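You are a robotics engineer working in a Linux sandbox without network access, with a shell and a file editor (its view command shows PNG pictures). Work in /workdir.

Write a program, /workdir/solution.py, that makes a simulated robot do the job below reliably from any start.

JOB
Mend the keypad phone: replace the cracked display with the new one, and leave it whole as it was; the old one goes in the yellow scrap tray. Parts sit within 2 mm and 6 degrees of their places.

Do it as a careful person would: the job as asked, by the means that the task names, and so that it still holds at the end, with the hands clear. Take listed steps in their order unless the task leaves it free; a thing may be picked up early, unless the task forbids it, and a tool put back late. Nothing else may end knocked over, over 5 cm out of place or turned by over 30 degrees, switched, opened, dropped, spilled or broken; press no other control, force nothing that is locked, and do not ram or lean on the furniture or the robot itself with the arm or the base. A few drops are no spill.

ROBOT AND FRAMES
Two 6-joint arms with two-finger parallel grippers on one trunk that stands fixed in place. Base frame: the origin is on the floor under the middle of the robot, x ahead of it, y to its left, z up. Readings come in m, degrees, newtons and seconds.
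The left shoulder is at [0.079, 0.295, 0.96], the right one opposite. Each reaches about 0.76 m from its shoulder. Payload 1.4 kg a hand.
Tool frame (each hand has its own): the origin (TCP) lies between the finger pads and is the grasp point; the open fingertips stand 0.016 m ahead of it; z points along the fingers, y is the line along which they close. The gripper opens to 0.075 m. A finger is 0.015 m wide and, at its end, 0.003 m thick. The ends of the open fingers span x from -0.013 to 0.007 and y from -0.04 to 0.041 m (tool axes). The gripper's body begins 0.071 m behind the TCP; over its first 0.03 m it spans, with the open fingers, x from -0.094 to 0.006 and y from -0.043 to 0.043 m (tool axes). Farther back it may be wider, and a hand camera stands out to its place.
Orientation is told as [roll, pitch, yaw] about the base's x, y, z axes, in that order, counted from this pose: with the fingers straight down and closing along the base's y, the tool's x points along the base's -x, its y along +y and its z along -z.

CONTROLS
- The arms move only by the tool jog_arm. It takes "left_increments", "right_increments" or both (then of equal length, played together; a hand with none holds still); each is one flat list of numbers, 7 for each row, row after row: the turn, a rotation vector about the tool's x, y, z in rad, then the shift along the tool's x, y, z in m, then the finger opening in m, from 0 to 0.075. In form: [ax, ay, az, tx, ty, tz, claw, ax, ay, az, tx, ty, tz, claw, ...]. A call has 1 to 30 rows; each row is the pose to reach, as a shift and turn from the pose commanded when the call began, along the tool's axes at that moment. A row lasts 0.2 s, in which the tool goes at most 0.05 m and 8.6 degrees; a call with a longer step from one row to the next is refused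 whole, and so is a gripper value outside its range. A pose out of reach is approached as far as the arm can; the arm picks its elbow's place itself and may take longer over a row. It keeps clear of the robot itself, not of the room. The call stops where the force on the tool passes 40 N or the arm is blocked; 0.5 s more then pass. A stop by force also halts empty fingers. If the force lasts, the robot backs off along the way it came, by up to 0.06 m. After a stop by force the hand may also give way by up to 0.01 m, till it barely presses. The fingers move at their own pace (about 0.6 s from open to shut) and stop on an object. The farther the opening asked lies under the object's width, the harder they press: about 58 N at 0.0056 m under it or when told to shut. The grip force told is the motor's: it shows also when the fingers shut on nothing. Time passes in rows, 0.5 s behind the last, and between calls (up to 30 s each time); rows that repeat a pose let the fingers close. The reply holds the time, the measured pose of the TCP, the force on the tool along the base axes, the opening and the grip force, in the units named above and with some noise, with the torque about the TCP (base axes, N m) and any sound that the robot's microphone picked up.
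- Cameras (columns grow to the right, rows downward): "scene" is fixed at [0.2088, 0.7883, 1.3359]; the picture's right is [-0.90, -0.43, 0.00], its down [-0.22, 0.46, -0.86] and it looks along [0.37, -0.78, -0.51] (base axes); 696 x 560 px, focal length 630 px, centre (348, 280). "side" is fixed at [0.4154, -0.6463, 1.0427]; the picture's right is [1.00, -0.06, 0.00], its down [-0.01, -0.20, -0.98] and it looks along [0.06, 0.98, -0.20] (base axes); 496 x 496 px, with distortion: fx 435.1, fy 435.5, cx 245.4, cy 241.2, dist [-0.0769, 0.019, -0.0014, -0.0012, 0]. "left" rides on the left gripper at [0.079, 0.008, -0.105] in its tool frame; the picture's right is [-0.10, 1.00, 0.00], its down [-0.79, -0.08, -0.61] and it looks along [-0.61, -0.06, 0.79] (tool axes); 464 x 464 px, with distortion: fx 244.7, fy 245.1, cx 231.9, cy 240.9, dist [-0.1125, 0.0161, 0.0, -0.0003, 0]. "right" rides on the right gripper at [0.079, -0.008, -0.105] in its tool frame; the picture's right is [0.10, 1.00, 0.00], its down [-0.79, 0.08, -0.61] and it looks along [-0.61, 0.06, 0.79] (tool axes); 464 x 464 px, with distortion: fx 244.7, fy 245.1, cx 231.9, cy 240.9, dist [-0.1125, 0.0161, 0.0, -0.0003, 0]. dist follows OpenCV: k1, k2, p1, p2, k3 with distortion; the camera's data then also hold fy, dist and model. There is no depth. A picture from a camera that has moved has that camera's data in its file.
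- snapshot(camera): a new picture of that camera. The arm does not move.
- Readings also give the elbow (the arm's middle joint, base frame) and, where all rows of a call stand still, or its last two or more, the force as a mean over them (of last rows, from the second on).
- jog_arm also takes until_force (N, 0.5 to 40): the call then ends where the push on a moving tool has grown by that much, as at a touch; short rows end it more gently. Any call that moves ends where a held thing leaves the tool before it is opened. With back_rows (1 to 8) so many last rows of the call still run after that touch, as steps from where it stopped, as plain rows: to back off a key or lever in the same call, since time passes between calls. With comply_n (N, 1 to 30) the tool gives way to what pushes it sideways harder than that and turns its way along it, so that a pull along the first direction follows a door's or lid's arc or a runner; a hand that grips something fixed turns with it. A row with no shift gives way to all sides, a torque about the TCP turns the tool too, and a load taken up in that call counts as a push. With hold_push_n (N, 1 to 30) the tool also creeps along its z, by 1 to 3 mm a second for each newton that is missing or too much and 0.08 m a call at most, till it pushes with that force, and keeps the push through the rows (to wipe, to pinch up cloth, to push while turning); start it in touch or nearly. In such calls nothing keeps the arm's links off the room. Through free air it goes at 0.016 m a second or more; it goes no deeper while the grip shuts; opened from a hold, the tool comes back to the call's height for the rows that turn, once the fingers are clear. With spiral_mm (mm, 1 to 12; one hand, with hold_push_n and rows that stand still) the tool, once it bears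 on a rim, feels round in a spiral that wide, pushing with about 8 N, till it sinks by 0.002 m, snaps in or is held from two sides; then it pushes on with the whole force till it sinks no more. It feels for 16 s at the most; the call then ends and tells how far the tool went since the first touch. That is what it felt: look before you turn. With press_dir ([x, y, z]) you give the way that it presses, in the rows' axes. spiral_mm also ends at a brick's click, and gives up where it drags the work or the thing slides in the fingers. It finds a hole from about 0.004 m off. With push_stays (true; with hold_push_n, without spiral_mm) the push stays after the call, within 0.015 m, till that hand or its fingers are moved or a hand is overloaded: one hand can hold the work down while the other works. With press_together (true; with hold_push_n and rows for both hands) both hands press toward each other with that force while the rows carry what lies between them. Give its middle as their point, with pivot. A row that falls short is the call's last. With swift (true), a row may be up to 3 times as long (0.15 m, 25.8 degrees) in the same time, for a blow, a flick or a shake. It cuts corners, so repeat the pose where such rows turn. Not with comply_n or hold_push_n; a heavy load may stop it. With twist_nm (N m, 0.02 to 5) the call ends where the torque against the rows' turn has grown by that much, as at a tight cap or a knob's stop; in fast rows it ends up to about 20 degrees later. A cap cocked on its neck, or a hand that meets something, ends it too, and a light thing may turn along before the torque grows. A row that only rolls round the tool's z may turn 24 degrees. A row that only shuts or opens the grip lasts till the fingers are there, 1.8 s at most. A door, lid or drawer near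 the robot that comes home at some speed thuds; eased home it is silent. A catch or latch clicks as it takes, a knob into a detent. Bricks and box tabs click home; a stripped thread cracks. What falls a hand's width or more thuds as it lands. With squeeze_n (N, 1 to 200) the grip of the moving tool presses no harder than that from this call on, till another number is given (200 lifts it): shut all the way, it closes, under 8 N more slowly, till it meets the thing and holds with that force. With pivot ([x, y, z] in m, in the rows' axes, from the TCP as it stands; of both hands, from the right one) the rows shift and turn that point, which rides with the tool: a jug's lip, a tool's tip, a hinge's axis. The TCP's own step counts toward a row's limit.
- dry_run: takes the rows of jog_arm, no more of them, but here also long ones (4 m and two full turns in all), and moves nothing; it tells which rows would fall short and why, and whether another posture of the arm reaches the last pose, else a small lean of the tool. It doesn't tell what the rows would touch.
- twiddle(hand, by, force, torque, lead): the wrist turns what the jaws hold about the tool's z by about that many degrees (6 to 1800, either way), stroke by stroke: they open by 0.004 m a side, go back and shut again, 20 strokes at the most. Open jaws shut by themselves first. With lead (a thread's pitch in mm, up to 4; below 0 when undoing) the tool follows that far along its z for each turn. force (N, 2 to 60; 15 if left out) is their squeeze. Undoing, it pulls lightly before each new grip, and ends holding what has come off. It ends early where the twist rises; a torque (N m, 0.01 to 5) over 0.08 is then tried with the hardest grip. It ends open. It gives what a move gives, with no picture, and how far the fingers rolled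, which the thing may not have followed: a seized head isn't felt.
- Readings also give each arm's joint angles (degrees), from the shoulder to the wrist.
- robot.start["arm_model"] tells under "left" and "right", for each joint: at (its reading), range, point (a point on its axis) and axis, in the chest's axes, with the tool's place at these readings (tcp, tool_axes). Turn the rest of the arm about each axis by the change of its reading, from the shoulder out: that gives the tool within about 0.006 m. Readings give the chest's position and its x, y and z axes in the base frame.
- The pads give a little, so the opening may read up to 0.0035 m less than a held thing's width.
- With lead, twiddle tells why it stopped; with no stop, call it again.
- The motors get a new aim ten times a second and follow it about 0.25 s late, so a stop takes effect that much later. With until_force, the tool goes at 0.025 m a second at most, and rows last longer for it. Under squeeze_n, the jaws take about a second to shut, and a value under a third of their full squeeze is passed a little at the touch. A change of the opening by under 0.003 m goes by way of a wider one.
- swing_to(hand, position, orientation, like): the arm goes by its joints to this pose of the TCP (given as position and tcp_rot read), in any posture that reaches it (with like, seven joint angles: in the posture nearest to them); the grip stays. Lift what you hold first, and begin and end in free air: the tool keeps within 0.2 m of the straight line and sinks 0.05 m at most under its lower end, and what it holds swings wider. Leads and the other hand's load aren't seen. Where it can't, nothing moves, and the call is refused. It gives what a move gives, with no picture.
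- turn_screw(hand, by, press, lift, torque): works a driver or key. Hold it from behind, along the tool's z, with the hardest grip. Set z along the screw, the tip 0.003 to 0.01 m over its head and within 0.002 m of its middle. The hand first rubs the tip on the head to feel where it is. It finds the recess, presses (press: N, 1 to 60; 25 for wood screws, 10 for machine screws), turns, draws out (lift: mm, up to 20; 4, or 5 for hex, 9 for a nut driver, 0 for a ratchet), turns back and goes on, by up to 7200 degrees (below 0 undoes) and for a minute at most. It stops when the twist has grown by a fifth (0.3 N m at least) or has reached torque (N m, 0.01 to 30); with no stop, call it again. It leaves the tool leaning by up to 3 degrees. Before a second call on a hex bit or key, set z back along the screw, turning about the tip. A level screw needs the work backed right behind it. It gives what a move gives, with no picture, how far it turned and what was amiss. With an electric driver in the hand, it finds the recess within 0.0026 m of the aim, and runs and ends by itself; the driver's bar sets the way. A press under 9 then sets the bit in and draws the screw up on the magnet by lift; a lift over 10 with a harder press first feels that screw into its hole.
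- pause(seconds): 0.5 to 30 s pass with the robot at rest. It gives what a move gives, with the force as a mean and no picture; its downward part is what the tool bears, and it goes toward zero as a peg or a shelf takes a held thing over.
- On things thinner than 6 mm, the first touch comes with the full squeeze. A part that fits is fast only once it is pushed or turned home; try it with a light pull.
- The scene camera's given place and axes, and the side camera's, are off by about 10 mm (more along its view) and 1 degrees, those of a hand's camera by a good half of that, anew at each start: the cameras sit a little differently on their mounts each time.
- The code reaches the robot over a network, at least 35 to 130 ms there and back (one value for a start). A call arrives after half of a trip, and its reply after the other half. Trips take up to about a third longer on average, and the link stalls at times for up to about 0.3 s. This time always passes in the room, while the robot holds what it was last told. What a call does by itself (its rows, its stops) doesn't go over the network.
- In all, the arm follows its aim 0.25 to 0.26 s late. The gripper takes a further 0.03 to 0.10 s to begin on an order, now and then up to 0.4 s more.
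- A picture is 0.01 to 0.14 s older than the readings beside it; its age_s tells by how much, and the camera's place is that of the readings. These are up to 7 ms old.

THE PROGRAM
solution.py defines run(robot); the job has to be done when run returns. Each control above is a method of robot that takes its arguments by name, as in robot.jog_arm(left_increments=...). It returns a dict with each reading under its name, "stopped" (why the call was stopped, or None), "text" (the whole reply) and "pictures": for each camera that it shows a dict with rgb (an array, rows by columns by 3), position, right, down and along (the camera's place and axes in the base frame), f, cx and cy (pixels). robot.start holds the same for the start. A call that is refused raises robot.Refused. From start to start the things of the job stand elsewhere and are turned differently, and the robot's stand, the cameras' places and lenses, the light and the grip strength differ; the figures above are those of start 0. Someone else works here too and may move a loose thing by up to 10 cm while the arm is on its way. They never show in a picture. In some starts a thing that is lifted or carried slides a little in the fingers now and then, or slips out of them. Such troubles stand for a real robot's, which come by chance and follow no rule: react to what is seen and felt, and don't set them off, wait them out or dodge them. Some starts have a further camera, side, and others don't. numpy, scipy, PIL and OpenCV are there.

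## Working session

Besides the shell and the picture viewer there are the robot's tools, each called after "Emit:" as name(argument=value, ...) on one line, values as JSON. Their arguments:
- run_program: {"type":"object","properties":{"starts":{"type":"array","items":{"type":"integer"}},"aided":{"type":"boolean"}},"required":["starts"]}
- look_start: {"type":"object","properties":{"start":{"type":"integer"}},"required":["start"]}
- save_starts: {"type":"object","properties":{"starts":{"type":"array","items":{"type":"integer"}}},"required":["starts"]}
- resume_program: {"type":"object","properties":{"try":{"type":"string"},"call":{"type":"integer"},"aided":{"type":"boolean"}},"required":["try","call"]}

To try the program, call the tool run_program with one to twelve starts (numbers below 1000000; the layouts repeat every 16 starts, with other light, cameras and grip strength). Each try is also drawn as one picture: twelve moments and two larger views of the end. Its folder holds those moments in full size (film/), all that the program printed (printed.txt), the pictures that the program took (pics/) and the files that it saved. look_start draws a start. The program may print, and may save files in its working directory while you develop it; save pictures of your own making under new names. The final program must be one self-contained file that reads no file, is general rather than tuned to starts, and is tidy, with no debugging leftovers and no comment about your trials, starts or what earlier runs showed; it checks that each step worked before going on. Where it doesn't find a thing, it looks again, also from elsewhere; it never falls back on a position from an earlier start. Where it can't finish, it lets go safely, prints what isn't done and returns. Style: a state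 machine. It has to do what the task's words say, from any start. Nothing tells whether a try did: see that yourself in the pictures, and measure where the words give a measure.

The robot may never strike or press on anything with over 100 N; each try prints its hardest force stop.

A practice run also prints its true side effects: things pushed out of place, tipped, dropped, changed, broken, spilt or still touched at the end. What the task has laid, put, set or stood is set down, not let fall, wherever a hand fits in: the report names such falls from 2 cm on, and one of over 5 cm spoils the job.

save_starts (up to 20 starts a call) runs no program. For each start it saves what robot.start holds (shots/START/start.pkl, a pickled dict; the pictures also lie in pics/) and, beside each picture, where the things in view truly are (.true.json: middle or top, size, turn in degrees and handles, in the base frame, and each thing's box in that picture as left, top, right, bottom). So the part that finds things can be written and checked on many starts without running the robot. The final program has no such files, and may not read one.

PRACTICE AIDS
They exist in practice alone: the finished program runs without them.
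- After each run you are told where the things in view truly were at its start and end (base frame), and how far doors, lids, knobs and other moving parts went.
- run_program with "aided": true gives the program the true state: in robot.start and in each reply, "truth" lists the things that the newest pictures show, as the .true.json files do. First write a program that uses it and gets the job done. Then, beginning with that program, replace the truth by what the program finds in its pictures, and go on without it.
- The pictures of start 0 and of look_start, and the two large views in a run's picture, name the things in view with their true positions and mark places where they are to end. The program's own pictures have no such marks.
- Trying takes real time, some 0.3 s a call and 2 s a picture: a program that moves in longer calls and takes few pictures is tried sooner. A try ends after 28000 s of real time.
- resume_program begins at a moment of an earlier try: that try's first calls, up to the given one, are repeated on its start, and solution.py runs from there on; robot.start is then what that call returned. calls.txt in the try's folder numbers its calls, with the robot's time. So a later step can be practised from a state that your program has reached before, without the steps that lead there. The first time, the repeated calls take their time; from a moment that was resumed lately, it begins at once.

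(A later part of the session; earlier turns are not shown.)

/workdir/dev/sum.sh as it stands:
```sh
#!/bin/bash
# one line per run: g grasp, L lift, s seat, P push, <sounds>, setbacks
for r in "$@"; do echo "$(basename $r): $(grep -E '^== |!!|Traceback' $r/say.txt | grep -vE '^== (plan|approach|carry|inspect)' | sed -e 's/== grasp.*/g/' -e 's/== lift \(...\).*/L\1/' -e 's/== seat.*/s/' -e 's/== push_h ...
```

```bash
cd /workdir && cp dev/sol.py dev/sol_v4.py && dev/sum.sh runs/034* 2>&1 | cut -c1-400
```

```text
034_start60:  g Lcov <pop> d | g g Ldis <pop> {LOST} SEARCH {FOUND  ribbed [61, -108, 1, 0, 0, 3]} g Ldis d | g g g g g g g g g g END {LOST} {Not done: the cracked display is not put in its place on the scrap tray.} {Not done: the new display is not put in its place on the phone.} {Not done: the display frame is not put in its place on the phone.} {Not done: the cover is not put in its place on th
034_start61:  g Lcov <pop> d | g Ldis <pop> d | g Lcra <pop> d | g Lnew s P <snap> | g Ldis s P <snap> | g Lcov s P <snap> | END 
034_start62:  g Lcov <pop> d | g Ldis {LOST} SEARCH {FOUND  phone [0, 0, 35, 0, 1, 0]} g Ldis d | g <pop> Lcra d | g Lnew s P <snap> | g Ldis s P <snap> | g Lcov s P <snap> | END 
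034_start63:  g Lcov <pop> d | g Ldis <pop> d | g Lcra <pop> d | g Lnew {LOST} SEARCH {FOUND  spares [-18, 60, 1, -1, 6, 77]} g Lnew s P <snap> | g Ldis s P <snap> | g Lcov s P <snap> | END 
034_start64:  g Lcov <pop> d | g Ldis <pop> d | g <pop> Lcra d g Lcra d g Lcra d | g g Lnew s P <snap> | g Ldis s P <snap> | g SEARCH {FOUND  ribbed [-1, 79, 9, 0, 0, 0]} g Lcov s P <snap> | END 
034_start65:  g Lcov <pop> d | g g g <pop> Ldis d | g Lcra <pop> d | g Lnew s P <snap> | g Ldis s P <snap> | g Lcov s P <snap> | END 
034_start66:  g Lcov <pop> d | g Ldis <pop> d | g Lcra <pop> d | g Lnew s P <snap> | g Ldis {LOST} SEARCH {FOUND  ribbed [-2, 6, 13, -1, 1, 1]} g Ldis s P <snap> | g Lcov s P <snap> | END 
034_start67:  g Lcov <pop> d | g Ldis <pop> d | g Lcra <pop> d | g Lnew s P <snap> | g Ldis s P <snap> | g Lcov s P <snap> | END 
034_start68:  g Lcov <pop> d | g Ldis <pop> d | g Lcra <pop> d | g g {ALT} g Lnew d g Lnew s P <snap> <pop> g Lnew s P <snap> | g Ldis s P <snap> | g Lcov s P <snap> | END 
034_start69:  g Lcov <pop> d | g <pop> Ldis d | g Lcra <pop> d g Lcra d | g Lnew s <snap> P <pop> g <snap> Lnew <pop> s P <snap> | g Ldis s P <snap> | g Lcov s P <snap> | END 
034_start70:  g Lcov <pop> d | g Ldis <pop> d | g Lcra <pop> d | g Lnew s P <snap> | g Ldis s P <snap> | g Lcov s P g Lcov s P <snap> | END 
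034_start71:  g Lcov <pop> d | g Ldis <pop> d | g Lcra <pop> d | g Lnew s P <snap> | g Ldis s P <snap> | g Lcov s P <snap> | END 
```

```bash
cd /workdir && cat dev/say.sh && dev/say.sh 034_start60 0 400 | cut -c1-220 | head -150
```

```text
#!/bin/bash
# say.sh RUN from to
awk -v a=$2 -v b=$3 '/^[0-9]+ /{n=$1} /^ +[0-9]+ [A-Z]/{n=$1} n>=a && n<=b' /workdir/runs/$1/say.txt | sed -e 's/grip \[.*rise/rise/' -e 's/  */ /g' -e 's/\[ /[/g' -e 's/ \]/]/g' | cut -c1-150
 0 fingers reach 24 OK 92/92 x8 d [-8.4 -1.7 6.1 -0.3 0.2 -0.2] 4.6
 0 fingers reach 24 OK 90/92 x8 d [-2.1 -2.6 4.9 -0.2 0.4 0.1] 6.6
== survey cover
1 swing [318.6 233.7 1026.2] [-0.3 -0.3 0.1] -> [318.7 233.7 1026.2] [-0.3, -0.3, 0.1] 6.9
2 swing [272.1 -28.2 968.8] [-0.1 -0.3 0.1] -> [272.2 -28.3 968.8] [-0.1, -0.3, 0.1] 7.8
3 r withdraw.move t 8.7 [272.3 -28.3 213.8 -0.1 -0.3 0.1] err [0. 0. 0.] lag [-0. -0. -0.] F [0.7, -0.8, 0.3] w 75.1 el 80
4 r withdraw.travel t 12.2 [269.4 -320.6 200.4 -0.1 0.1 0.] err [-0.6 -0.6 0.4] lag [-0.4 -0. 4.] F [0.7, 0.1, 1.4] w 75.1 el 114
 4 CLOSED_PHONE reach 50.566787519082126 OK 259/289 x4 d [0.4 1.8 5.4 1.3 -2.7 0.5] 1.8
 4 RIBBED_MAT reach 72.40338389882064 OK 232/248 x4 d [-2.8 -3.1 3.8 1.8 -3.1 -5.] 1.1
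 4 SPARES_MAT reach 29.449108645254444 OK 88/88 x4 d [1.1 -4.8 -5.7 1.3 -2.6 -15.9] 0.3
 4 TRAY reach 36.19478553604096 OK 54/54 x4 d [9. 8.2 -3.2 1.3 -3.5 17.7] 0.8
== plan cover
 hold 0 [0.0, np.float64(7.2)] left [0. 0. 4.2 0. 0. 0.] stop None
== approach cover
5 swing [318.7 233.7 1026.2] [-0.3 -0.3 0.1] -> [318.7 233.8 1026.2] [-0.3, -0.3, 0.1] 15.7
6 l approach.travel t 18.9 [459.4 151.8 72.8 0. -0.5 0.5] err [2. -0.7 1.8] lag [0.3 1.1 5.2] F [-7.0, 3.9, -0.3] w 65.9 el 69
 7 VICE reach 35 OK 136/153 x4 d [-14.4 -8. -1.3 0.3 -3.5 -0.] 1.3
 7 COVER reach 25 OK 140/142 x1 d [-0.1 -0. 0.8 0.3 0.5 -0.1] 0.2
 hand in part [21.6 7.9 40.3 -0.3 2.9 0.1] rise 0.1 lean [-1.5 3.1 -0.]
== grasp cover
8 l grasp.creep t 23.4 [439.2 144.6 46.9 0. 0.1 0.4] err [0.5 0.7 -2.3] lag [-0.8 1.2 -4.9] F [3.1, -1.2, -0.3] w 65.9 el 83
 9 VICE reach 8 OK 119/124 x1 d [1.4 -1.2 1.1 -0.1 -0. 0.1] 0.3
 9 COVER reach 6 OK 140/142 x1 d [-0.2 0.1 0.5 -0.1 0.2 -0.] 0.2
 hand in part [-1. 1.9 13.3 0.1 0.1 -0.1] rise -1.0 lean [-1.4 3.2 -0.]
10 l grasp.creep t 25.9 [438.6 144. 38.2 0. 0.3 0.7] err [-1.4 1.3 -0.5] lag [0.2 0.6 4.7] F [-1.2, 1.4, 0.4] w 65.9 el 83
 11 VICE reach 8 OK 129/133 x1 d [-0.2 0.5 -0.7 -0. 0.1 0.] 0.2
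 11 COVER reach 6 OK 140/142 x1 d [-0.3 0.1 0.4 -0. 0.1 0.] 0.1
 hand in part [-1. 1.2 6.1 0. 0.1 0.1] rise -0.3 lean [-1.4 3.1 -0.]
12 l grasp.nudge t 27.3 [438.7 143.9 37.9 0.1 0.2 0.6] lag [0.3 0.5 4.9] F [-2.5, 1.3, 2.3] w 65.9 el 83
13 l relax.press t 28.4 [438.7 144.4 38.4 0.1 0.2 0.7] lag [-0.5 0.8 -0.7] F [2.2, 0.4, -0.7] w 65.9 el 83
14 l grasp.grip t 29.8 [438.8 144.1 38.4 -0.1 0.3 0.8] lag [-0.4 0.4 -0.7] F [-1.3, 0.0, -0.2] w 47.2 el 83
 15 VICE reach 8 OK 115/117 x1 d [0.4 0.9 0.3 0.1 -0. 0.1] 0.1
 15 COVER reach 6 OK 125/127 x1 d [-0.3 0.1 0.5 -0.1 0. -0.] 0.1
 hand in part [-1.3 0.2 5.5 -0.3 0.2 0.1] rise -0.6 lean [-1.5 3. -0.]
== lift cover
 !! 16 jog_arm ['heard: pop'] None
16 l lift.move t 33.2 [438.2 145.4 60. -0.2 0.7 0.9] err [-0.8 1.2 -2.5] lag [-2.6 1.9 -8.] F [3.6, -2.5, -1.5] w 47.2 el 81
== carry cover
17 l carry.travel t 37.2 [373.1 475.2 45.1 -0. 1. -5.] err [-3.7 0.6 -2.9] lag [-1.4 -1. -0.8] F [-1.0, -1.6, -0.4] w 47.2 el 100
 18 COVER reach 15 OK 127/128 x1 d [-0.4 0.1 0.4 -0.1 0.2 -0.] 0.2
 held [-0.9 0.1 5.1 -0.2 0.1 0.1]
 18 RIBBED_MAT reach 35 OK 123/124 x4 d [-15.8 3.7 1.3 -0.1 -0.5 0.1] 1.3
== set_down cover
19 l set_down.creep t 41.5 [361.5 479.6 28.1 -0.2 0.3 -4.8] err [0.3 0.3 0.5] lag [-0.8 -0.3 -1.7] F [3.1, 1.1, -0.7] w 47.2 el 105
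 20 COVER reach 15 OK 127/128 x1 d [0. 0. 0.1 -0. -0.1 -0.] 0.1
 held [-0.9 0. 5. -0.2 0.2 0.2]
 20 RIBBED_MAT reach 8 OK 107/112 x1 d [0.6 0.9 0.1 0.2 -0.2 0.1] 0.1
21 l set_down.creep t 44.3 [362.2 480.1 14.4 -0.1 0.3 -4.9] err [0.5 -0. -1.] lag [3.1 1.2 3.6] F [-0.1, 0.1, 2.4] w 47.2 el 106
22 l touch_down.press t 45.3 [362.3 479.2 14. -0.2 0.2 -4.9] lag [4.1 3.9 8.8] F [-0.6, 0.7, 4.2] w 47.2 el 106
23 l relax.press t 46.6 [361.5 480. 14.6 -0.2 0.3 -4.7] lag [-1.2 0.3 -0.3] F [-4.5, -1.5, 0.5] w 47.2 el 106
24 l let_go.grip t 47.9 [362.4 479.5 14.9 -0.2 0.3 -4.9] lag [-0.3 -0.2 -0.] F [-1.4, -0.6, 0.4] w 66.3 el 106
25 swing [361.8 478.8 772.1] [2.8 -2. -5.] -> [361.7 479.1 772.2] [2.8, -2.1, -4.9] 48.7
26 l let_go.move t 50.8 [360.8 479.2 46.7 -0.3 0.5 -4.9] err [-1.4 -0.7 -1.3] lag [-3.6 -1.7 -6.1] F [0.8, 0.3, -2.7] w 66.3 el 104
== inspect cover
 27 RIBBED_MAT reach 35 OK 142/146 x1 d [-0.2 -0.8 0.5 0.1 -0.1 -0.1] 0.1
 27 COVER reach 20 OK 129/142 x1 d [0.4 1.2 0.5 0.2 0.8 0.2] 0.1
 hand in part [-2.4 -0.7 36. -0.6 -0.4 0.1] rise -2.8 lean [-1.1 3.8 -0.]
== advance cover
== plan display frame
 hold 0 [0.0, np.float64(4.2)] left [18. 0. 3. 0. 0. 0.] stop None
== approach display frame
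28 swing [360.3 478.8 803.9] [2.7 -1.9 -4.8] -> [360.8 478.5 803.2] [2.7, -1.9, -4.9] 52.6
29 l approach.travel t 56.7 [456.7 144.1 69.9 0.2 0.1 0.9] err [-1.6 -0.2 -1.1] lag [-0.2 0.1 1.7] F [-3.8, 1.2, -0.5] w 52.5 el 75
 30 VICE reach 35 OK 130/136 x1 d [-1.6 0.2 -1.9 0.6 0.4 -0.2] 0.0
 30 FRAME reach 25 OK 181/182 x1 d [0.2 -0.1 -0.1 -0.3 0.1 0.] 0.1
 hand in part [17.4 0.8 37.7 -0.4 -0.3 0.4] rise -0.7 lean [-1.5 3.2 -0.]
== grasp display frame
31 l grasp.creep t 60.9 [458. 143.9 50.3 -0.2 -0.3 0.8] err [0.8 0.2 0.3] lag [2.8 -0.5 6.] F [0.8, 0.3, 0.7] w 52.5 el 76
 32 VICE reach 8 OK 124/125 x1 d [0.7 -0.2 -0.2 0. -0.1 0.1] 0.2
 32 FRAME reach 6 OK 180/182 x1 d [0.3 0. -0.5 -0.2 -0. 0.] 0.2
 hand in part [18. 0.7 15.7 -0.2 -0.2 0.2] rise -0.6 lean [-1.5 3.3 -0.]
33 l grasp.creep t 63.7 [457.7 143.9 40.3 -0.1 -0.3 0.9] err [-0.1 0.5 0.8] lag [2. -0.3 6.5] F [0.2, -0.3, 1.9] w 52.5 el 77
 34 VICE reach 8 OK 115/115 x1 d [0.1 -0. 0. -0.1 -0. -0.] 0.2
 34 FRAME reach 6 OK 182/182 x1 d [0.2 0.1 -0.2 -0.1 0. -0.] 0.2
 hand in part [17.9 0.9 5.7 -0. -0.3 0.3] rise -0.6 lean [-1.5 3.3 -0.]
35 l grasp.nudge t 65.1 [457.7 143.9 38.6 -0. -0.2 0.8] lag [2. -0.3 6.6] F [-0.7, 0.1, -0.4] w 52.5 el 77
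36 l relax.press t 66.3 [457.1 144.6 39.3 0.1 -0.1 0.8] lag [-1.1 0.9 -0.6] F [-0.5, 0.0, 0.0] w 52.5 el 77
37 l grasp.grip t 68.0 [457. 144. 39.4 -0.1 0. 0.8] lag [-1.2 0.4 -0.5] F [0.4, 0.0, 0.0] w 39.1 el 77
 38 VICE reach 8 OK 125/127 x1 d [0.3 0.6 0.5 0. 0.2 0.1] 0.2
 38 FRAME reach 6 OK 161/163 x1 d [0.2 0. -0.2 -0.1 -0.2 0.1] 0.2
 hand in part [16.7 0.1 4.7 -0.2 -0.2 0.2] rise -1.1 lean [-1.4 3.1 -0.]
39 l grasp.grip t 69.5 [457.2 143.7 38.8 -0.2 -0.3 0.8] lag [-1. 0. -0.6] F [1.9, -0.6, 0.3] w 53.2 el 77
== plan display frame
 hold 0 [1.1, np.float64(4.2)] left [18. 0. 3. 0. 0. 0.] stop None
== approach display frame
40 swing [456.2 143.7 794.9] [-0.1 -3.7 0.8] -> [456. 143.8 794.8] [0.0, -3.6, 0.8] 71.3
41 l travel.move t 72.6 [454.8 144.7 60.4 -0. 0.2 0.8] err [-2.1 1. -2.6] lag [-3.8 1.6 -8.4] F [-0.2, -0.7, -1.5] w 53.2 el 76
42 l approach.travel t 73.5 [457. 144.5 69.4 0.1 0.3 0.8] err [-1.3 0.4 -1.6] lag [-2.7 0.1 -5.9] F [-2.3, 0.8, -1.0] w 53.2 el 73
 43 VICE reach 35 OK 144/149 x1 d [-0.5 0.8 -0. -0.2 -0.2 0.] 0.1
 43 FRAME reach 25 OK 180/182 x1 d [0.3 -0.1 -0.1 -0. 0.1 -0.] 0.0
 hand in part [17.4 -0.2 34.9 0.2 0.5 0.2] rise -1.1 lean [-1.3 3.3 -0.]
== grasp display frame
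44 l grasp.creep t 77.2 [458.5 145. 50.9 0. -0. 0.9] err [0.9 -0.1 0.9] lag [2.9 -0.8 6.6] F [0.7, 0.2, 1.0] w 53.2 el 76
 45 VICE reach 8 OK 124/125 x1 d [0.5 -0.5 -0.6 0.1 -0.1 -0.] 0.2
 45 FRAME reach 6 OK 180/182 x1 d [0.3 -0. -0.6 -0.2 -0. 0.] 0.1
 hand in part [18.6 0.5 16.7 -0.1 0.1 0.3] rise -0.5 lean [-1.5 3.4 -0.]
46 l grasp.creep t 80.1 [458.3 144.8 39.8 -0. 0.1 0.8] err [0.3 0.4 0.3] lag [2.4 -0.4 6.] F [-0.5, 0.4, 0.9] w 53.2 el 77
 47 VICE reach 8 OK 105/107 x1 d [-0.2 -0.6 0.1 -0. 0.2 -0.1] 0.1
 47 FRAME reach 6 OK 182/182 x1 d [0.2 0. -0.4 0. -0. 0.1] 0.1
 hand in part [18.4 1.2 5.3 -0. -0.1 0.2] rise -0.6 lean [-1.4 3.2 -0.]
48 l grasp.nudge t 81.4 [458.5 144.2 38.5 0. -0.1 0.8] lag [2.6 -1. 6.2] F [-1.0, 1.0, 1.1] w 53.2 el 77
49 l relax.press t 82.6 [458.7 145.2 39.1 0. -0.1 0.9] lag [-0.3 1.3 -0.7] F [-1.7, 0.5, -0.9] w 53.2 el 77
50 l grasp.grip t 84.2 [458.9 143.7 38.7 -0.2 -0.2 0.8] lag [-0.2 -0.3 -1.1] F [-1.8, 1.0, 0.0] w 39.3 el 77
 51 VICE reach 8 OK 109/110 x1 d [-0.5 -0.2 0.3 0. 0. -0.] 0.1
 51 FRAME reach 6 OK 159/161 x1 d [0.3 0. -0.4 -0. -0.1 0.1] 0.0
 hand in part [19. 0.1 3.5 -0.3 -0.2 0.2] rise -0.8 lean [-1.4 3.2 -0.]
== lift display frame
 !! 52 jog_arm ['heard: pop'] None
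52 l lift.move t 87.6 [456.6 144.4 58.8 -0. 0.3 0.7] err [-1.9 0.8 -3.7] lag [-3.6 1.4 -9.4] F [4.3, -1.2, -2.2] w 39.3 el 75
== carry display frame
 !! 53 jog_arm [] stopped in row 12 (left hand): the held thing left the tool; the commanded pose is now the measured one
54 swing [389.8 353. 804.8] [2.1 -2.7 -3.7] -> [390.1 353. 804.9] [2.1, -2.8, -3.8] 91.6
54 l carry.travel t 91.6 [390.9 353.5 49.1 0. -0. -3.7] err [20. -49.9 1.1] lag [0.3 -0. 0.1] F [0.3, 0.2, -0.3] w 27.1 el 107
== Setback: the arm stopped: stopped in row 12 (left hand): the held thing left the tool; the commanded pose is now the measured one.
== recover display frame
55 l still_holds.grip t 92.6 [390.9 353.5 49.1 0. -0. -3.7] lag [0.3 -0. 0.1] F [-0.1, 0.2, -0.4] w 27.1 el 107
== search display frame
56 l search.travel t 93.9 [368. 353.6 87.8 -0.1 0.9 0.] err [-3.8 -1.1 -2.2] lag [-0.9 -1.6 -4.3] F [2.4, -0.6, -1.7] w 27.1 el 109
57 l search.grip t 95.2 [368.3 353.4 87.9 -0. 0.8 0.2] lag [-0.6 -1.8 -4.2] F [2.1, 0.4, -1.1] w 74.9 el 109
 58 RIBBED_MAT reach 35 OK 101/119 x22 d [1.3 -5.3 1.7 0.6 0.1 0.1] 5.3
 58 FRAME reach 120 OK 147/147 x7 d [41.2 -70.2 1.4 -0.1 -0. 2.6] 3.0
== FOUND ribbed [61, -108, 1, 0, 0, 3]
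== plan display frame
 hold 0 [0.0, 2.0] left [18. 0. 3. 0. 0. 0.] stop None
== approach display frame
59 swing [367.9 353.1 843.8] [1.8 -2.1 0.2] -> [367.5 352.4 843.3] [1.8, -2.0, 0.1] 101.3
60 l approach.travel t 103.0 [423.9 283.1 55.8 0. 0.1 -1.3] err [-2.2 1.7 -0.2] lag [-1. 2.2 2.] F [-2.7, 0.3, 0.5] w 52.9 el 97
 61 RIBBED_MAT reach 35 OK 89/93 x4 d [-0.1 -7.2 0.4 -0.2 0.4 0.1] 0.9
 61 FRAME reach 25 OK 182/182 x1 d [-1. 1.5 -0.5 0.2 -0.3 -0.3] 0.2
 hand in part [16.9 7.7 55. 0. 0.1 0.4] rise -2.2 lean [-1.8 2.9 -0.1]
== grasp display frame
62 l grasp.creep t 107.6 [424.9 276.6 15.8 0.1 -0.4 -1.6] err [-0. 0.8 -0.2] lag [2.8 0.6 4.6] F [0.1, 0.2, 0.7] w 52.9 el 99
 63 RIBBED_MAT reach 8 OK 57/60 x1 d [0.1 -0.3 -1.1 0. -0.3 0.1] 0.1
 63 FRAME reach 6 OK 182/182 x1 d [0.1 0.1 0.3 -0.1 0.2 0.] 0.0
 hand in part [17.6 1. 15.3 0. 0.2 0.] rise -1.5 lean [-1.9 3.2 -0.1]
64 l grasp.creep t 110.1 [425.1 275.8 6.2 -0. -0.4 -1.3] err [-0.2 0.1 0.4] lag [2.8 -0.2 5.3] F [-1.5, 0.6, 1.2] w 52.9 el 100
 65 RIBBED_MAT reach 8 FAIL 47/50 x10 d [0. 0.3 -0.4 0.1 -0.2 0.] 1.0
 65 FRAME reach 6 OK 181/182 x1 d [0. 0.3 0. 0.2 -0. 0.] 0.1
 hand in part [17.8 0.3 5.3 -0.2 -0.2 0.3] rise -1.5 lean [-1.9 3.2 -0.1]
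66 l grasp.nudge t 112.0 [424.9 275.7 4.8 -0. -0.4 -1.3] lag [2.6 -0.3 5.4] F [0.6, 0.0, 1.8] w 52.9 el 100
67 l relax.press t 113.0 [424.8 275.8 5.2 -0. -0.3 -1.4] lag [-0.7 0.1 -0.6] F [-0.8, 0.1, -0.9] w 52.9 el 100
68 l grasp.grip t 114.7 [425.5 276.1 5.5 -0. -0.4 -1.3] lag [0.1 0.4 -0.3] F [-1.9, 1.0, -0.7] w 39.1 el 100
 69 RIBBED_MAT reach 8 FAIL 45/48 x10 d [-0.3 0.2 0. 0. -0.2 0.1] 2.1
 69 FRAME reach 6 OK 160/161 x1 d [0.4 -0. 1. 0.2 0. 0.4] 0.0
 hand in part [17.5 0.1 3.5 -0.4 -0.2 -0.1] rise -1.5 lean [-1.9 3.2 -0.1]
== lift display frame
70 l lift.move t 118.1 [423.8 276.4 27.2 -0. -0. -1.3] err [-1.4 0.2 -2.6] lag [-4. 0.4 -7.5] F [0.4, -1.4, -1.8] w 39.1 el 99
== carry display frame
71 l travel.move t 119.2 [421.3 276.8 46.4 -0. 0.5 -1.3] err [-2.4 0.3 -1.6] lag [-4.7 0.6 -6.6] F [-0.1, 0.3, -2.1] w 39.1 el 98
72 l carry.travel t 121.2 [373.7 391.1 47.6 -0.4 -0.4 -4.8] err [-0.4 -0.4 -0.4] lag [-1.5 -1. -2.2] F [3.4, 0.1, -0.5] w 39.1 el 110
```

```bash
cd /workdir && dev/say.sh 034_start60 72 400 | cut -c1-200 | head -190
```

```text
72 l carry.travel t 121.2 [373.7 391.1 47.6 -0.4 -0.4 -4.8] err [-0.4 -0.4 -0.4] lag [-1.5 -1. -2.2] F [3.4, 0.1, -0.5] w 39.1 el 110
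 73 FRAME reach 15 OK 143/162 x1 d [-0.1 -0. 0.1 0.2 0.2 -0.1] 0.2
 held [17.6 0.2 3.5 -0.5 -0.4 0.1]
 73 RIBBED_MAT reach 35 OK 82/90 x4 d [-0.8 9.3 2.4 0.3 -0.5 0.4] 1.2
== set_down display frame
74 l set_down.creep t 125.3 [373. 399.6 27.4 -0.7 -0.2 -4.5] err [-0.6 -1.2 -1.7] lag [1.9 -0.5 2.8] F [0.5, 0.0, 0.5] w 39.1 el 111
 75 FRAME reach 15 OK 155/161 x1 d [-0. 0.1 0.2 0. -0.2 0.1] 0.1
 held [17.6 0.1 3.2 -0.5 -0.2 -0.1]
 75 RIBBED_MAT reach 8 OK 66/66 x1 d [-0.1 0.6 -1. -0.4 0.3 -0.5] 0.0
76 l set_down.creep t 128.0 [374.6 401. 16.7 -0.5 -0.4 -4.7] err [0.7 -0.2 -0.1] lag [-1.5 -0.8 2.3] F [-2.2, -0.5, 2.1] w 39.1 el 111
77 l touch_down.press t 129.3 [375.1 400.2 13.5 -0.7 -0.5 -4.8] lag [4.8 2.2 5.] F [-0.7, 0.1, 2.9] w 39.1 el 111
78 l touch_down.press t 130.1 [375.3 399.7 13.2 -0.6 -0.6 -4.9] lag [4.6 2.3 7.8] F [-0.3, -0.3, 3.6] w 39.1 el 111
79 l relax.press t 131.4 [375.2 399.7 14.1 -0.6 -0.5 -4.9] lag [-0.6 -0.3 0.1] F [-1.1, 0.7, 1.3] w 39.1 el 111
80 l let_go.grip t 132.6 [375.3 399.9 14.1 -0.5 -0.5 -4.9] lag [-0.5 -0.1 0.1] F [0.1, 0.6, -0.7] w 53.1 el 111
81 swing [374.5 399.3 772.] [2.5 -2.9 -5.] -> [374.5 399.3 772.] [2.5, -2.9, -5.0] 133.5
82 l let_go.move t 135.6 [374.9 399.6 46.2 -0.5 -0.4 -4.8] err [-0.4 -0.4 -1.8] lag [-2.7 -0.9 -6.4] F [0.1, -0.7, -1.1] w 53.1 el 109
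== inspect display frame
 83 RIBBED_MAT reach 35 OK 74/76 x1 d [0.3 -0.9 0.6 0.1 -0.1 0.] 0.0
 83 FRAME reach 20 OK 182/182 x1 d [-0.3 1.1 0. 0.1 0.1 0.1] 0.0
 hand in part [17.4 0.2 35. -0.7 -0.1 -0.] rise -3.5 lean [-1.9 3.4 -0.1]
== advance display frame
== plan cracked display
 hold 0 [0.0, 2.0] left [0. 0. 1.7 0. 0. 0.] stop None
== approach cracked display
84 swing [374. 399.4 804.4] [2.4 -2.8 -4.9] -> [374. 399.9 803.7] [2.4, -2.9, -4.8] 137.8
85 l approach.travel t 141.1 [464.5 143.6 70.8 0.1 0.3 0.8] err [-0.9 0. -0.2] lag [0.6 0.3 2.7] F [-7.3, 2.9, -0.5] w 42.2 el 70
 86 VICE reach 35 OK 161/161 x1 d [-0.7 -0.7 -2.6 -0.3 0.2 -0.] 0.0
 86 OLD_DISPLAY reach 25 OK 114/118 x1 d [-0.1 -0. 0.4 0.1 0.2 0.1] 0.0
 hand in part [-0.2 0.7 38.9 0.4 -0.1 0.2] rise -0.8 lean [-1.5 3.3 -0.]
== grasp cracked display
87 l grasp.creep t 145.3 [465.1 143.9 48.6 0.3 0.3 0.8] err [0. 0.6 -0.1] lag [1.9 -0.1 5.7] F [-0.5, 0.7, 1.1] w 42.2 el 72
 88 VICE reach 8 OK 156/157 x1 d [1. 0.3 -0.4 -0.1 -0.1 0.1] 0.1
 88 OLD_DISPLAY reach 6 OK 117/118 x1 d [-0.1 0. 0.4 -0. 0.1 0.1] 0.1
 hand in part [-1. 0.1 14.2 0.4 0.4 0.2] rise -0.4 lean [-1.4 3.4 -0.]
89 l grasp.creep t 147.9 [467.3 143.2 39.3 0.1 -0. 0.7] err [1.2 -0.7 1.1] lag [3.3 -1.4 6.9] F [0.3, 0.0, 1.8] w 42.2 el 73
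 90 VICE reach 8 OK 151/153 x1 d [0.1 0.5 0.2 0.1 0. 0.] 0.1
 90 OLD_DISPLAY reach 6 OK 118/118 x1 d [-0.2 0.1 0.3 -0.2 0.2 -0.1] 0.0
 hand in part [1. -0.9 4.4 -0. -0.1 0.1] rise -0.6 lean [-1.5 3.3 -0.]
91 l grasp.nudge t 149.2 [467.2 143.1 36. -0.1 -0.1 0.7] lag [3.3 -1.5 5.5] F [0.8, 0.0, 1.4] w 42.2 el 74
92 l grasp.grip t 155.0 [467.2 141.7 35.9 -0.1 -0.3 0.7] lag [3.3 -2.9 5.4] F [2.1, -1.7, 2.4] w 37.7 el 73
93 l grasp.grip t 156.6 [465.8 144. 34.4 0.2 0.1 0.7] lag [1.9 -0.6 3.9] F [-2.9, 0.8, 0.4] w 44.1 el 74
== plan cracked display
 hold 0 [1.1, 2.0] left [0. 0. 1.7 0. 0. 0.] stop None
== approach cracked display
94 swing [464.9 143.9 789.9] [0.4 -3.6 0.7] -> [464.9 143.6 790.4] [0.4, -3.6, 0.7] 158.7
95 l travel.move t 160.0 [464.6 143.8 37.4 0.3 0.3 0.6] err [-1.3 0.1 -25.6] lag [-3. 0.7 -31.5] F [-7.7, 3.9, -14.9] w 44.1 el 74
96 l approach.travel t 161.0 [465.1 145.3 37.9 0.2 0.3 0.8] err [-1.1 1. -33.1] lag [-2.9 1. -39.1] F [-7.0, 1.1, -15.6] w 44.1 el 74
 97 VICE reach 35 OK 135/137 x1 d [-1.3 1.1 3.5 0. 0.4 0.1] 0.1
 97 OLD_DISPLAY reach 25 OK 115/118 x1 d [-0.2 0.1 0.3 -0.1 0.1 -0.] 0.1
 hand in part [-0.1 0.1 -0.3 0.2 -0.1 0.1] rise -3.9 lean [-1.4 3. -0.]
== grasp cracked display
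98 l grasp.creep t 164.1 [465.1 145.4 33.1 0.2 0. 0.8] err [-0.1 -0.1 -15.6] lag [-1.9 0.6 -21.5] F [-3.3, 1.4, -8.7] w 44.1 el 74
 99 VICE reach 8 OK 136/137 x1 d [0. -0.3 -1.2 -0. 0.2 0.] 0.0
 99 OLD_DISPLAY reach 6 OK 115/118 x1 d [-0.2 0. 0.4 -0.1 0. -0.] 0.0
 hand in part [-0.2 0.1 -0.2 0.2 -0.2 0.1] rise -2.6 lean [-1.3 2.9 -0.]
100 l grasp.creep t 166.3 [465.4 145. 33.5 0.2 -0.2 0.8] err [0.1 -0.2 -4.7] lag [-1.3 0.3 -8.9] F [-2.4, 0.7, -3.5] w 44.1 el 74
 101 VICE reach 8 OK 136/137 x1 d [0.2 -0.2 -1.1 -0. -0.1 -0.] 0.1
 101 OLD_DISPLAY reach 6 OK 115/118 x1 d [-0.2 0. 0.3 -0.2 0.2 -0.1] 0.1
 hand in part [-0.1 0.1 -0.3 0.2 -0.1 0.] rise -1.6 lean [-1.4 3. -0.]
102 l grasp.grip t 167.7 [465.2 145.3 34.4 0.2 -0. 0.8] lag [-1.5 0.6 -9.] F [-5.0, 1.1, -4.6] w 43.7 el 74
103 l grasp.grip t 168.8 [465.2 145.2 34.4 0.2 -0. 0.8] lag [-1.5 0.5 -9.] F [-3.8, 0.4, -3.5] w 43.9 el 74
== plan cracked display
 hold 0 [2.2, 2.0] left [0. 0. 1.7 0. 0. 0.] stop None
== approach cracked display
104 swing [464.3 145.1 791.] [0.4 -3.3 0.8] -> [465. 143.9 790.1] [0.4, -3.5, 0.7] 170.9
105 l travel.move t 172.1 [464.8 144.5 36.4 0.2 -0. 0.7] err [-1.1 0.5 -26.6] lag [-2.8 1.1 -32.5] F [-7.8, 2.5, -15.4] w 43.9 el 73
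106 l approach.travel t 173.2 [464.8 145.3 37. 0.2 0.2 0.8] err [-0.6 0.3 -34.] lag [-2.2 0.5 -39.9] F [-7.7, 3.5, -17.4] w 43.9 el 73
 107 VICE reach 35 OK 137/138 x1 d [-0.4 0.3 2.2 -0. -0. -0.1] 0.1
 107 OLD_DISPLAY reach 25 OK 115/118 x1 d [-0.2 0.1 0.3 -0.1 0.1 0.] 0.0
 hand in part [-0.1 0.1 -0.2 0.2 0.2 0.1] rise -3.8 lean [-1.4 3. -0.]
== grasp cracked display
108 l grasp.creep t 176.1 [465. 144.8 33.2 0.3 0.1 0.7] err [0. -0.5 -15.5] lag [-1.8 0.2 -21.3] F [-4.5, 1.8, -8.6] w 43.9 el 73
 109 VICE reach 8 OK 137/138 x1 d [0.1 -0.2 -1.2 0. 0.1 -0.] 0.1
 109 OLD_DISPLAY reach 6 OK 115/118 x1 d [-0.1 0. 0.3 -0.2 0.1 -0.1] 0.1
 hand in part [-0.1 0.1 -0.2 0.3 0.1 0.] rise -2.6 lean [-1.4 3. -0.]
110 l grasp.creep t 178.5 [465. 144.7 33.7 0.3 0.1 0.7] err [-0.1 -0.4 -4.5] lag [0.1 -0.4 -8.9] F [-0.4, -0.1, -3.7] w 43.9 el 73
 111 VICE reach 8 OK 138/138 x1 d [0.3 -0.4 -0.7 0.1 0. -0.] 0.1
 111 OLD_DISPLAY reach 6 OK 115/118 x1 d [-0.2 0. 0.3 -0.2 0.1 -0.1] 0.0
 hand in part [-0.2 0.1 -0.2 0.2 0. 0.] rise -1.8 lean [-1.4 2.9 -0.]
112 l grasp.grip t 179.9 [465.5 144.2 34.5 0.2 -0. 0.7] lag [0.5 -0.9 -8.8] F [4.4, -2.2, -2.5] w 43.6 el 73
113 l grasp.grip t 181.0 [465.1 144.7 34.5 0.2 0.1 0.7] lag [0.2 -0.4 -8.8] F [0.2, -1.7, -2.7] w 44.2 el 73
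== plan cracked display
 hold 0 [3.3, 2.0] left [0. 0. 1.7 0. 0. 0.] stop None
== approach cracked display
114 swing [464.3 144.6 791.3] [0.4 -3.2 0.7] -> [465.3 143.9 790.6] [0.4, -3.5, 0.7] 182.8
115 l travel.move t 184.1 [464.6 144.1 36.1 0.3 0.1 0.6] err [-1.6 0.1 -26.9] lag [-3.3 0.7 -32.8] F [-7.8, 4.8, -13.5] w 44.2 el 73
116 l approach.travel t 185.2 [464.7 144.9 36.5 0.2 0.4 0.7] err [-0.8 0.3 -34.5] lag [-2.4 0.6 -40.5] F [-8.9, 2.6, -16.4] w 44.2 el 73
 117 VICE reach 35 OK 135/138 x1 d [-0.5 0.9 2.3 -0. 0. 0.1] 0.2
 117 OLD_DISPLAY reach 25 OK 115/118 x1 d [-0.2 0. 0.4 -0.1 0.1 -0.] 0.1
 hand in part [-0.1 0.1 -0.2 0.2 0.3 -0.] rise -4.2 lean [-1.4 3. -0.]
== grasp cracked display
118 l grasp.creep t 188.5 [465.4 144.6 33.2 0.3 0.2 0.7] err [0.4 -1. -15.5] lag [-1.4 -0.3 -21.3] F [5.1, -1.8, -8.4] w 44.2 el 73
 119 VICE reach 8 OK 137/138 x1 d [0.5 -0.2 -1.4 0.1 0. -0.] 0.1
 119 OLD_DISPLAY reach 6 OK 115/118 x1 d [-0.2 0. 0.5 -0.1 0. -0.] 0.1
 hand in part [-0.1 0.1 -0. 0.2 0.2 0.] rise -2.8 lean [-1.4 2.9 -0.]
120 l grasp.creep t 190.9 [465.7 144.4 33.1 0.2 -0.1 0.7] err [0.2 -1. -5.1] lag [0.6 -1.1 -8.2] F [2.5, -0.7, -2.4] w 44.2 el 73
 121 VICE reach 8 OK 136/138 x1 d [0.7 -0.7 -1.3 -0.1 -0.2 -0.] 0.1
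 121 OLD_DISPLAY reach 6 OK 115/118 x1 d [-0.2 0. 0.4 -0.1 0.2 -0.] 0.0
 hand in part [-0.1 0.1 -0.2 0.2 0.2 -0.] rise -1.5 lean [-1.5 3.1 -0.]
122 l grasp.grip t 192.3 [465.2 144.7 34.4 0.3 0.3 0.7] lag [0.2 -0.8 -8.2] F [-1.5, -0.3, -3.3] w 43.7 el 73
123 l grasp.grip t 193.3 [465.9 144.6 34.4 0.2 0.1 0.7] lag [0.8 -0.9 -8.2] F [3.5, -0.8, -2.0] w 43.6 el 73
== plan cracked display
 hold 0 [4.4, 2.0] left [0. 0. 1.7 0. 0. 0.] stop None
== approach cracked display
124 swing [465. 144.5 790.9] [0.4 -3.4 0.7] -> [465.2 143.9 790.2] [0.4, -3.5, 0.6] 195.2
125 l travel.move t 196.5 [464.9 144.9 36.6 0.3 0.3 0.6] err [-1.2 0.9 -26.4] lag [-2.9 1.5 -32.3] F [-4.4, 1.4, -13.1] w 43.6 el 73
126 l approach.travel t 197.6 [464.9 145.1 37.1 0.2 0.3 0.7] err [-1. 0.4 -33.9] lag [-2.6 1.2 -39.8] F [-7.7, 2.8, -16.9] w 43.6 el 73
 127 VICE reach 35 OK 136/138 x1 d [-1.1 0.7 2.7 -0. 0.2 0.] 0.1
 127 OLD_DISPLAY reach 25 OK 115/118 x1 d [-0.2 0. 0.3 -0.1 0. -0.] 0.0
 hand in part [-0.1 0.1 -0.1 0.2 0. -0.] rise -4.2 lean [-1.3 2.9 -0.]
== grasp cracked display
128 l grasp.creep t 200.6 [465.2 145.4 33.1 0.2 0. 0.7] err [0.3 -0.1 -15.6] lag [-1.6 0.6 -21.5] F [-4.5, -0.1, -9.9] w 43.6 el 73
 129 VICE reach 8 OK 136/138 x1 d [0.1 -0.2 -1.5 0. -0. -0.] 0.1
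 129 OLD_DISPLAY reach 6 OK 116/118 x1 d [-0.2 0.1 0.3 -0.1 0.1 0.] 0.1
 hand in part [-0.1 0.1 -0.2 0.2 0.1 0.] rise -2.7 lean [-1.3 3. -0.]
130 l grasp.creep t 202.9 [465.4 145. 33.7 0.2 -0.2 0.7] err [0.3 -0.3 -4.5] lag [0.1 -0.2 -9.2] F [1.0, -1.6, -3.3] w 43.6 el 74
 131 VICE reach 8 OK 136/137 x1 d [0.8 -0.1 -0.8 -0. 0. 0.1] 0.1
 131 OLD_DISPLAY reach 6 OK 116/118 x1 d [-0.2 0. 0.3 -0.1 0. -0.] 0.1
 hand in part [-0.2 0.1 -0.1 0.2 -0.2 -0.1] rise -1.8 lean [-1.3 3. -0.]
132 l grasp.grip t 204.3 [465.2 145.1 34.4 0.3 -0.2 0.7] lag [-0.1 -0.1 -9.3] F [-0.8, -0.9, -2.8] w 43.6 el 74
133 l grasp.grip t 205.4 [465.2 145.1 34.4 0.3 -0.2 0.7] lag [-0.1 -0.1 -9.3] F [-1.8, -0.1, -3.0] w 43.6 el 74
== plan cracked display
 hold 0 [5.5, 2.0] left [0. 0. 1.7 0. 0. 0.] stop None
== approach cracked display
134 swing [464.3 145. 791.2] [0.4 -3.4 0.7] -> [465.2 144.1 790.6] [0.3, -3.7, 0.6] 207.1
135 l travel.move t 208.4 [464.9 144.3 36.1 0.3 -0.2 0.6] err [-1.3 0.1 -26.9] lag [-3. 0.7 -32.8] F [-8.4, 3.8, -13.6] w 43.6 el 74
136 l approach.travel t 209.5 [465.1 145.5 36.5 0.4 0.6 0.7] err [-0.8 0.3 -34.5] lag [-2.6 0.3 -40.5] F [-7.7, 1.9, -16.6] w 44.0 el 72
 137 VICE reach 35 OK 149/153 x1 d [-0.7 0.5 2.2 0. -0.2 -0.1] 0.1
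 137 OLD_DISPLAY reach 25 OK 115/118 x1 d [-0.1 0. 0.2 -0.1 0.2 0.] 0.1
 hand in part [-0. 0.1 -0.2 0.3 0.8 -0.] rise -4.1 lean [-1.4 3.2 -0.]
== grasp cracked display
138 l grasp.creep t 212.8 [465.1 144.9 33.1 0.2 0.2 0.6] err [0. -0.8 -15.6] lag [2. -1.5 -18.8] F [4.6, -1.2, -5.9] w 43.8 el 73
 139 VICE reach 8 OK 138/138 x1 d [0.1 -0.7 -1.4 0.1 0.3 -0.] 0.2
 139 OLD_DISPLAY reach 6 OK 116/118 x1 d [-0.2 0. 0.4 -0.1 0.1 -0.] 0.1
 hand in part [-0.1 0.1 -0. 0.1 -0.1 -0.1] rise -2.6 lean [-1.4 2.9 -0.]
140 l grasp.creep t 215.1 [465.4 144.7 33.7 0.1 -0.2 0.6] err [0.1 -0.3 -4.5] lag [-1.6 0.3 -9.5] F [-1.1, -0.3, -2.9] w 43.8 el 74
 141 VICE reach 8 OK 138/138 x1 d [0.3 -0.3 -1.1 -0.1 -0. -0.] 0.1
 141 OLD_DISPLAY reach 6 OK 116/118 x1 d [-0.2 0. 0.4 -0.1 -0. -0.] 0.1
 hand in part [-0.1 0.1 0.1 0.2 -0.2 -0.1] rise -1.6 lean [-1.3 3. -0.]
142 l grasp.grip t 216.4 [465.2 144.5 34.8 0.2 -0.2 0.6] lag [-1.8 0.1 -9.5] F [-1.6, -0.4, -3.4] w 43.8 el 74
143 l grasp.grip t 217.5 [465.2 144.5 34.8 0.2 -0.2 0.6] lag [-1.8 0.1 -9.5] F [-0.1, 1.1, -3.8] w 43.8 el 74
== plan cracked display
 hold 0 [6.6, 2.0] left [0. 0. 1.7 0. 0. 0.] stop None
== approach cracked display
144 swing [464.3 144.4 791.3] [0.4 -3.4 0.6] -> [465. 143.9 790.3] [0.3, -3.5, 0.6] 219.5
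145 l travel.move t 220.8 [465.1 144.4 36.8 0.2 -0.1 0.5] err [-0.8 0.4 -26.2] lag [-2.5 1. -32.1] F [-5.3, 2.0, -13.6] w 43.8 el 73
146 l approach.travel t 221.9 [464.9 145.4 37. 0.2 0.1 0.7] err [-0.6 0.7 -34.] lag [-2.2 1.3 -40.] F [-8.2, 3.5, -18.2] w 43.8 el 73
 147 VICE reach 35 OK 137/138 x1 d [-0.6 0.8 2.4 -0. -0. 0.] 0.2
 147 OLD_DISPLAY reach 25 OK 115/118 x1 d [-0.2 0. 0.3 -0.1 0.1 -0.] 0.1
 hand in part [-0.1 0.1 -0. 0.2 0.2 -0.1] rise -3.9 lean [-1.3 3. -0.]
== grasp cracked display
148 l grasp.creep t 224.9 [465. 144.7 33.5 0.3 0.2 0.6] err [0. -0.7 -15.2] lag [-1.8 -0.1 -21.1] F [-3.2, 0.7, -8.8] w 43.8 el 73
 149 VICE reach 8 OK 138/138 x1 d [-0. -0.3 -1.2 0. 0.1 -0.1] 0.1
 149 OLD_DISPLAY reach 6 OK 115/118 x1 d [-0.2 0. 0.4 -0.1 -0. 0.] 0.1
 hand in part [-0.1 0.1 0. 0.2 0.1 -0.] rise -2.7 lean [-1.3 2.9 -0.]
150 l grasp.creep t 227.2 [465.2 144.8 33.5 0.2 -0. 0.6] err [0.2 -0.3 -4.7] lag [0.2 -0.3 -9.2] F [0.7, -1.2, -2.4] w 43.8 el 73
 151 VICE reach 8 OK 138/138 x1 d [0.4 -0.2 -1.1 -0. -0. 0.] 0.1
 151 OLD_DISPLAY reach 6 OK 115/118 x1 d [-0.2 0. 0.4 -0.1 -0. 0.] 0.1
 hand in part [-0.1 0.1 0. 0.2 0. -0.] rise -1.6 lean [-1.3 2.9 -0.]
152 l grasp.grip t 228.6 [465.8 144.9 34.7 0.1 -0.2 0.6] lag [0.7 -0.2 -9.1] F [5.5, -3.2, -3.2] w 43.8 el 73
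153 l grasp.grip t 229.6 [465.4 145.1 34.6 0.2 -0.1 0.7] lag [0.3 0. -9.2] F [1.5, -1.6, -2.8] w 43.8 el 73
== plan cracked display
 hold 0 [7.7, 2.0] left [0. 0. 1.7 0. 0. 0.] stop None
== approach cracked display
154 swing [464.5 145. 791.2] [0.4 -3.3 0.7] -> [465.1 144. 790.7] [0.3, -3.6, 0.6] 231.7
155 l travel.move t 232.9 [464.6 144.5 36.4 0.2 -0.1 0.5] err [-1.5 0.4 -26.6] lag [-3.2 1. -32.5] F [-9.2, 2.6, -14.0] w 43.8 el 73
156 l approach.travel t 234.0 [464.7 145.6 37. 0.2 0.1 0.7] err [-0.7 0.7 -34.] lag [-2.4 1.1 -39.9] F [-9.2, 3.3, -16.9] w 43.9 el 73
 157 VICE reach 35 OK 138/138 x1 d [-0.5 0.7 2.3 -0. 0. 0.1] 0.1
 157 OLD_DISPLAY reach 25 OK 116/118 x1 d [-0.2 0. 0.4 -0.1 -0. 0.] 0.1
 hand in part [-0.1 0.1 0.1 0.2 0.1 -0.] rise -3.9 lean [-1.3 2.9 -0.]
== grasp cracked display
158 l grasp.creep t 237.0 [464.9 144.9 33.1 0.3 0. 0.6] err [0. -0.7 -15.6] lag [-1.8 -0.1 -21.4] F [-6.5, 1.8, -9.0] w 44.1 el 73
 159 VICE reach 8 OK 136/138 x1 d [0.6 -0.5 -1.3 0. -0. -0.] 0.2
 159 OLD_DISPLAY reach 6 OK 115/118 x1 d [-0.2 0. 0.4 -0.1 -0. 0.] 0.1
 hand in part [-0.1 0.1 0.1 0.2 0.1 -0.] rise -2.7 lean [-1.3 2.9 -0.]
160 l grasp.creep t 239.4 [465.1 144.4 33.6 0.2 0.1 0.6] err [-0.3 -0.7 -4.6] lag [-0.4 -0.7 -9.] F [-0.2, 0.0, -3.3] w 44.1 el 73
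 161 VICE reach 8 OK 136/138 x1 d [-0.1 -0.6 -1.1 0. -0. -0.] 0.0
 161 OLD_DISPLAY reach 6 OK 116/118 x1 d [-0.2 0. 0.4 -0. -0. -0.] 0.0
 hand in part [-0.1 0.1 0.1 0.2 0. -0.1] rise -1.6 lean [-1.3 2.9 -0.]
162 l grasp.grip t 240.7 [465.9 144.2 34.8 0.2 -0.1 0.6] lag [0.4 -0.9 -8.9] F [5.3, -1.4, -2.4] w 44.1 el 73
163 l grasp.grip t 241.8 [465.2 144.3 34.8 0.2 -0. 0.6] lag [-0.2 -0.8 -8.9] F [1.4, -1.2, -3.2] w 44.1 el 73
== plan cracked display
 hold 0 [8.8, 2.0] left [0. 0. 1.7 0. 0. 0.] stop None
== approach cracked display
164 swing [464.4 144.2 791.3] [0.4 -3.2 0.6] -> [464.8 142.7 790.7] [0.3, -3.4, 0.5] 243.3
165 l travel.move t 244.6 [464.4 144.1 36.8 0.2 0.1 0.5] err [-1.3 1.3 -26.2] lag [-3. 1.9 -32.1] F [-8.6, 3.7, -14.6] w 44.1 el 73
166 l approach.travel t 245.6 [464.7 144.9 37.3 0.2 0.5 0.7] err [-0.6 0.4 -33.7] lag [-2.3 0.8 -39.7] F [-5.8, 2.0, -17.0] w 44.1 el 72
 167 VICE reach 35 OK 150/153 x1 d [-0.2 0.6 2.3 -0. -0.3 0.1] 0.1
 167 OLD_DISPLAY reach 25 OK 115/118 x1 d [-0.1 0. 0.2 -0.1 0.2 0.] 0.0
 hand in part [-0.1 0.1 -0.1 0.3 0.7 -0.] rise -3.9 lean [-1.4 3.1 -0.]
```

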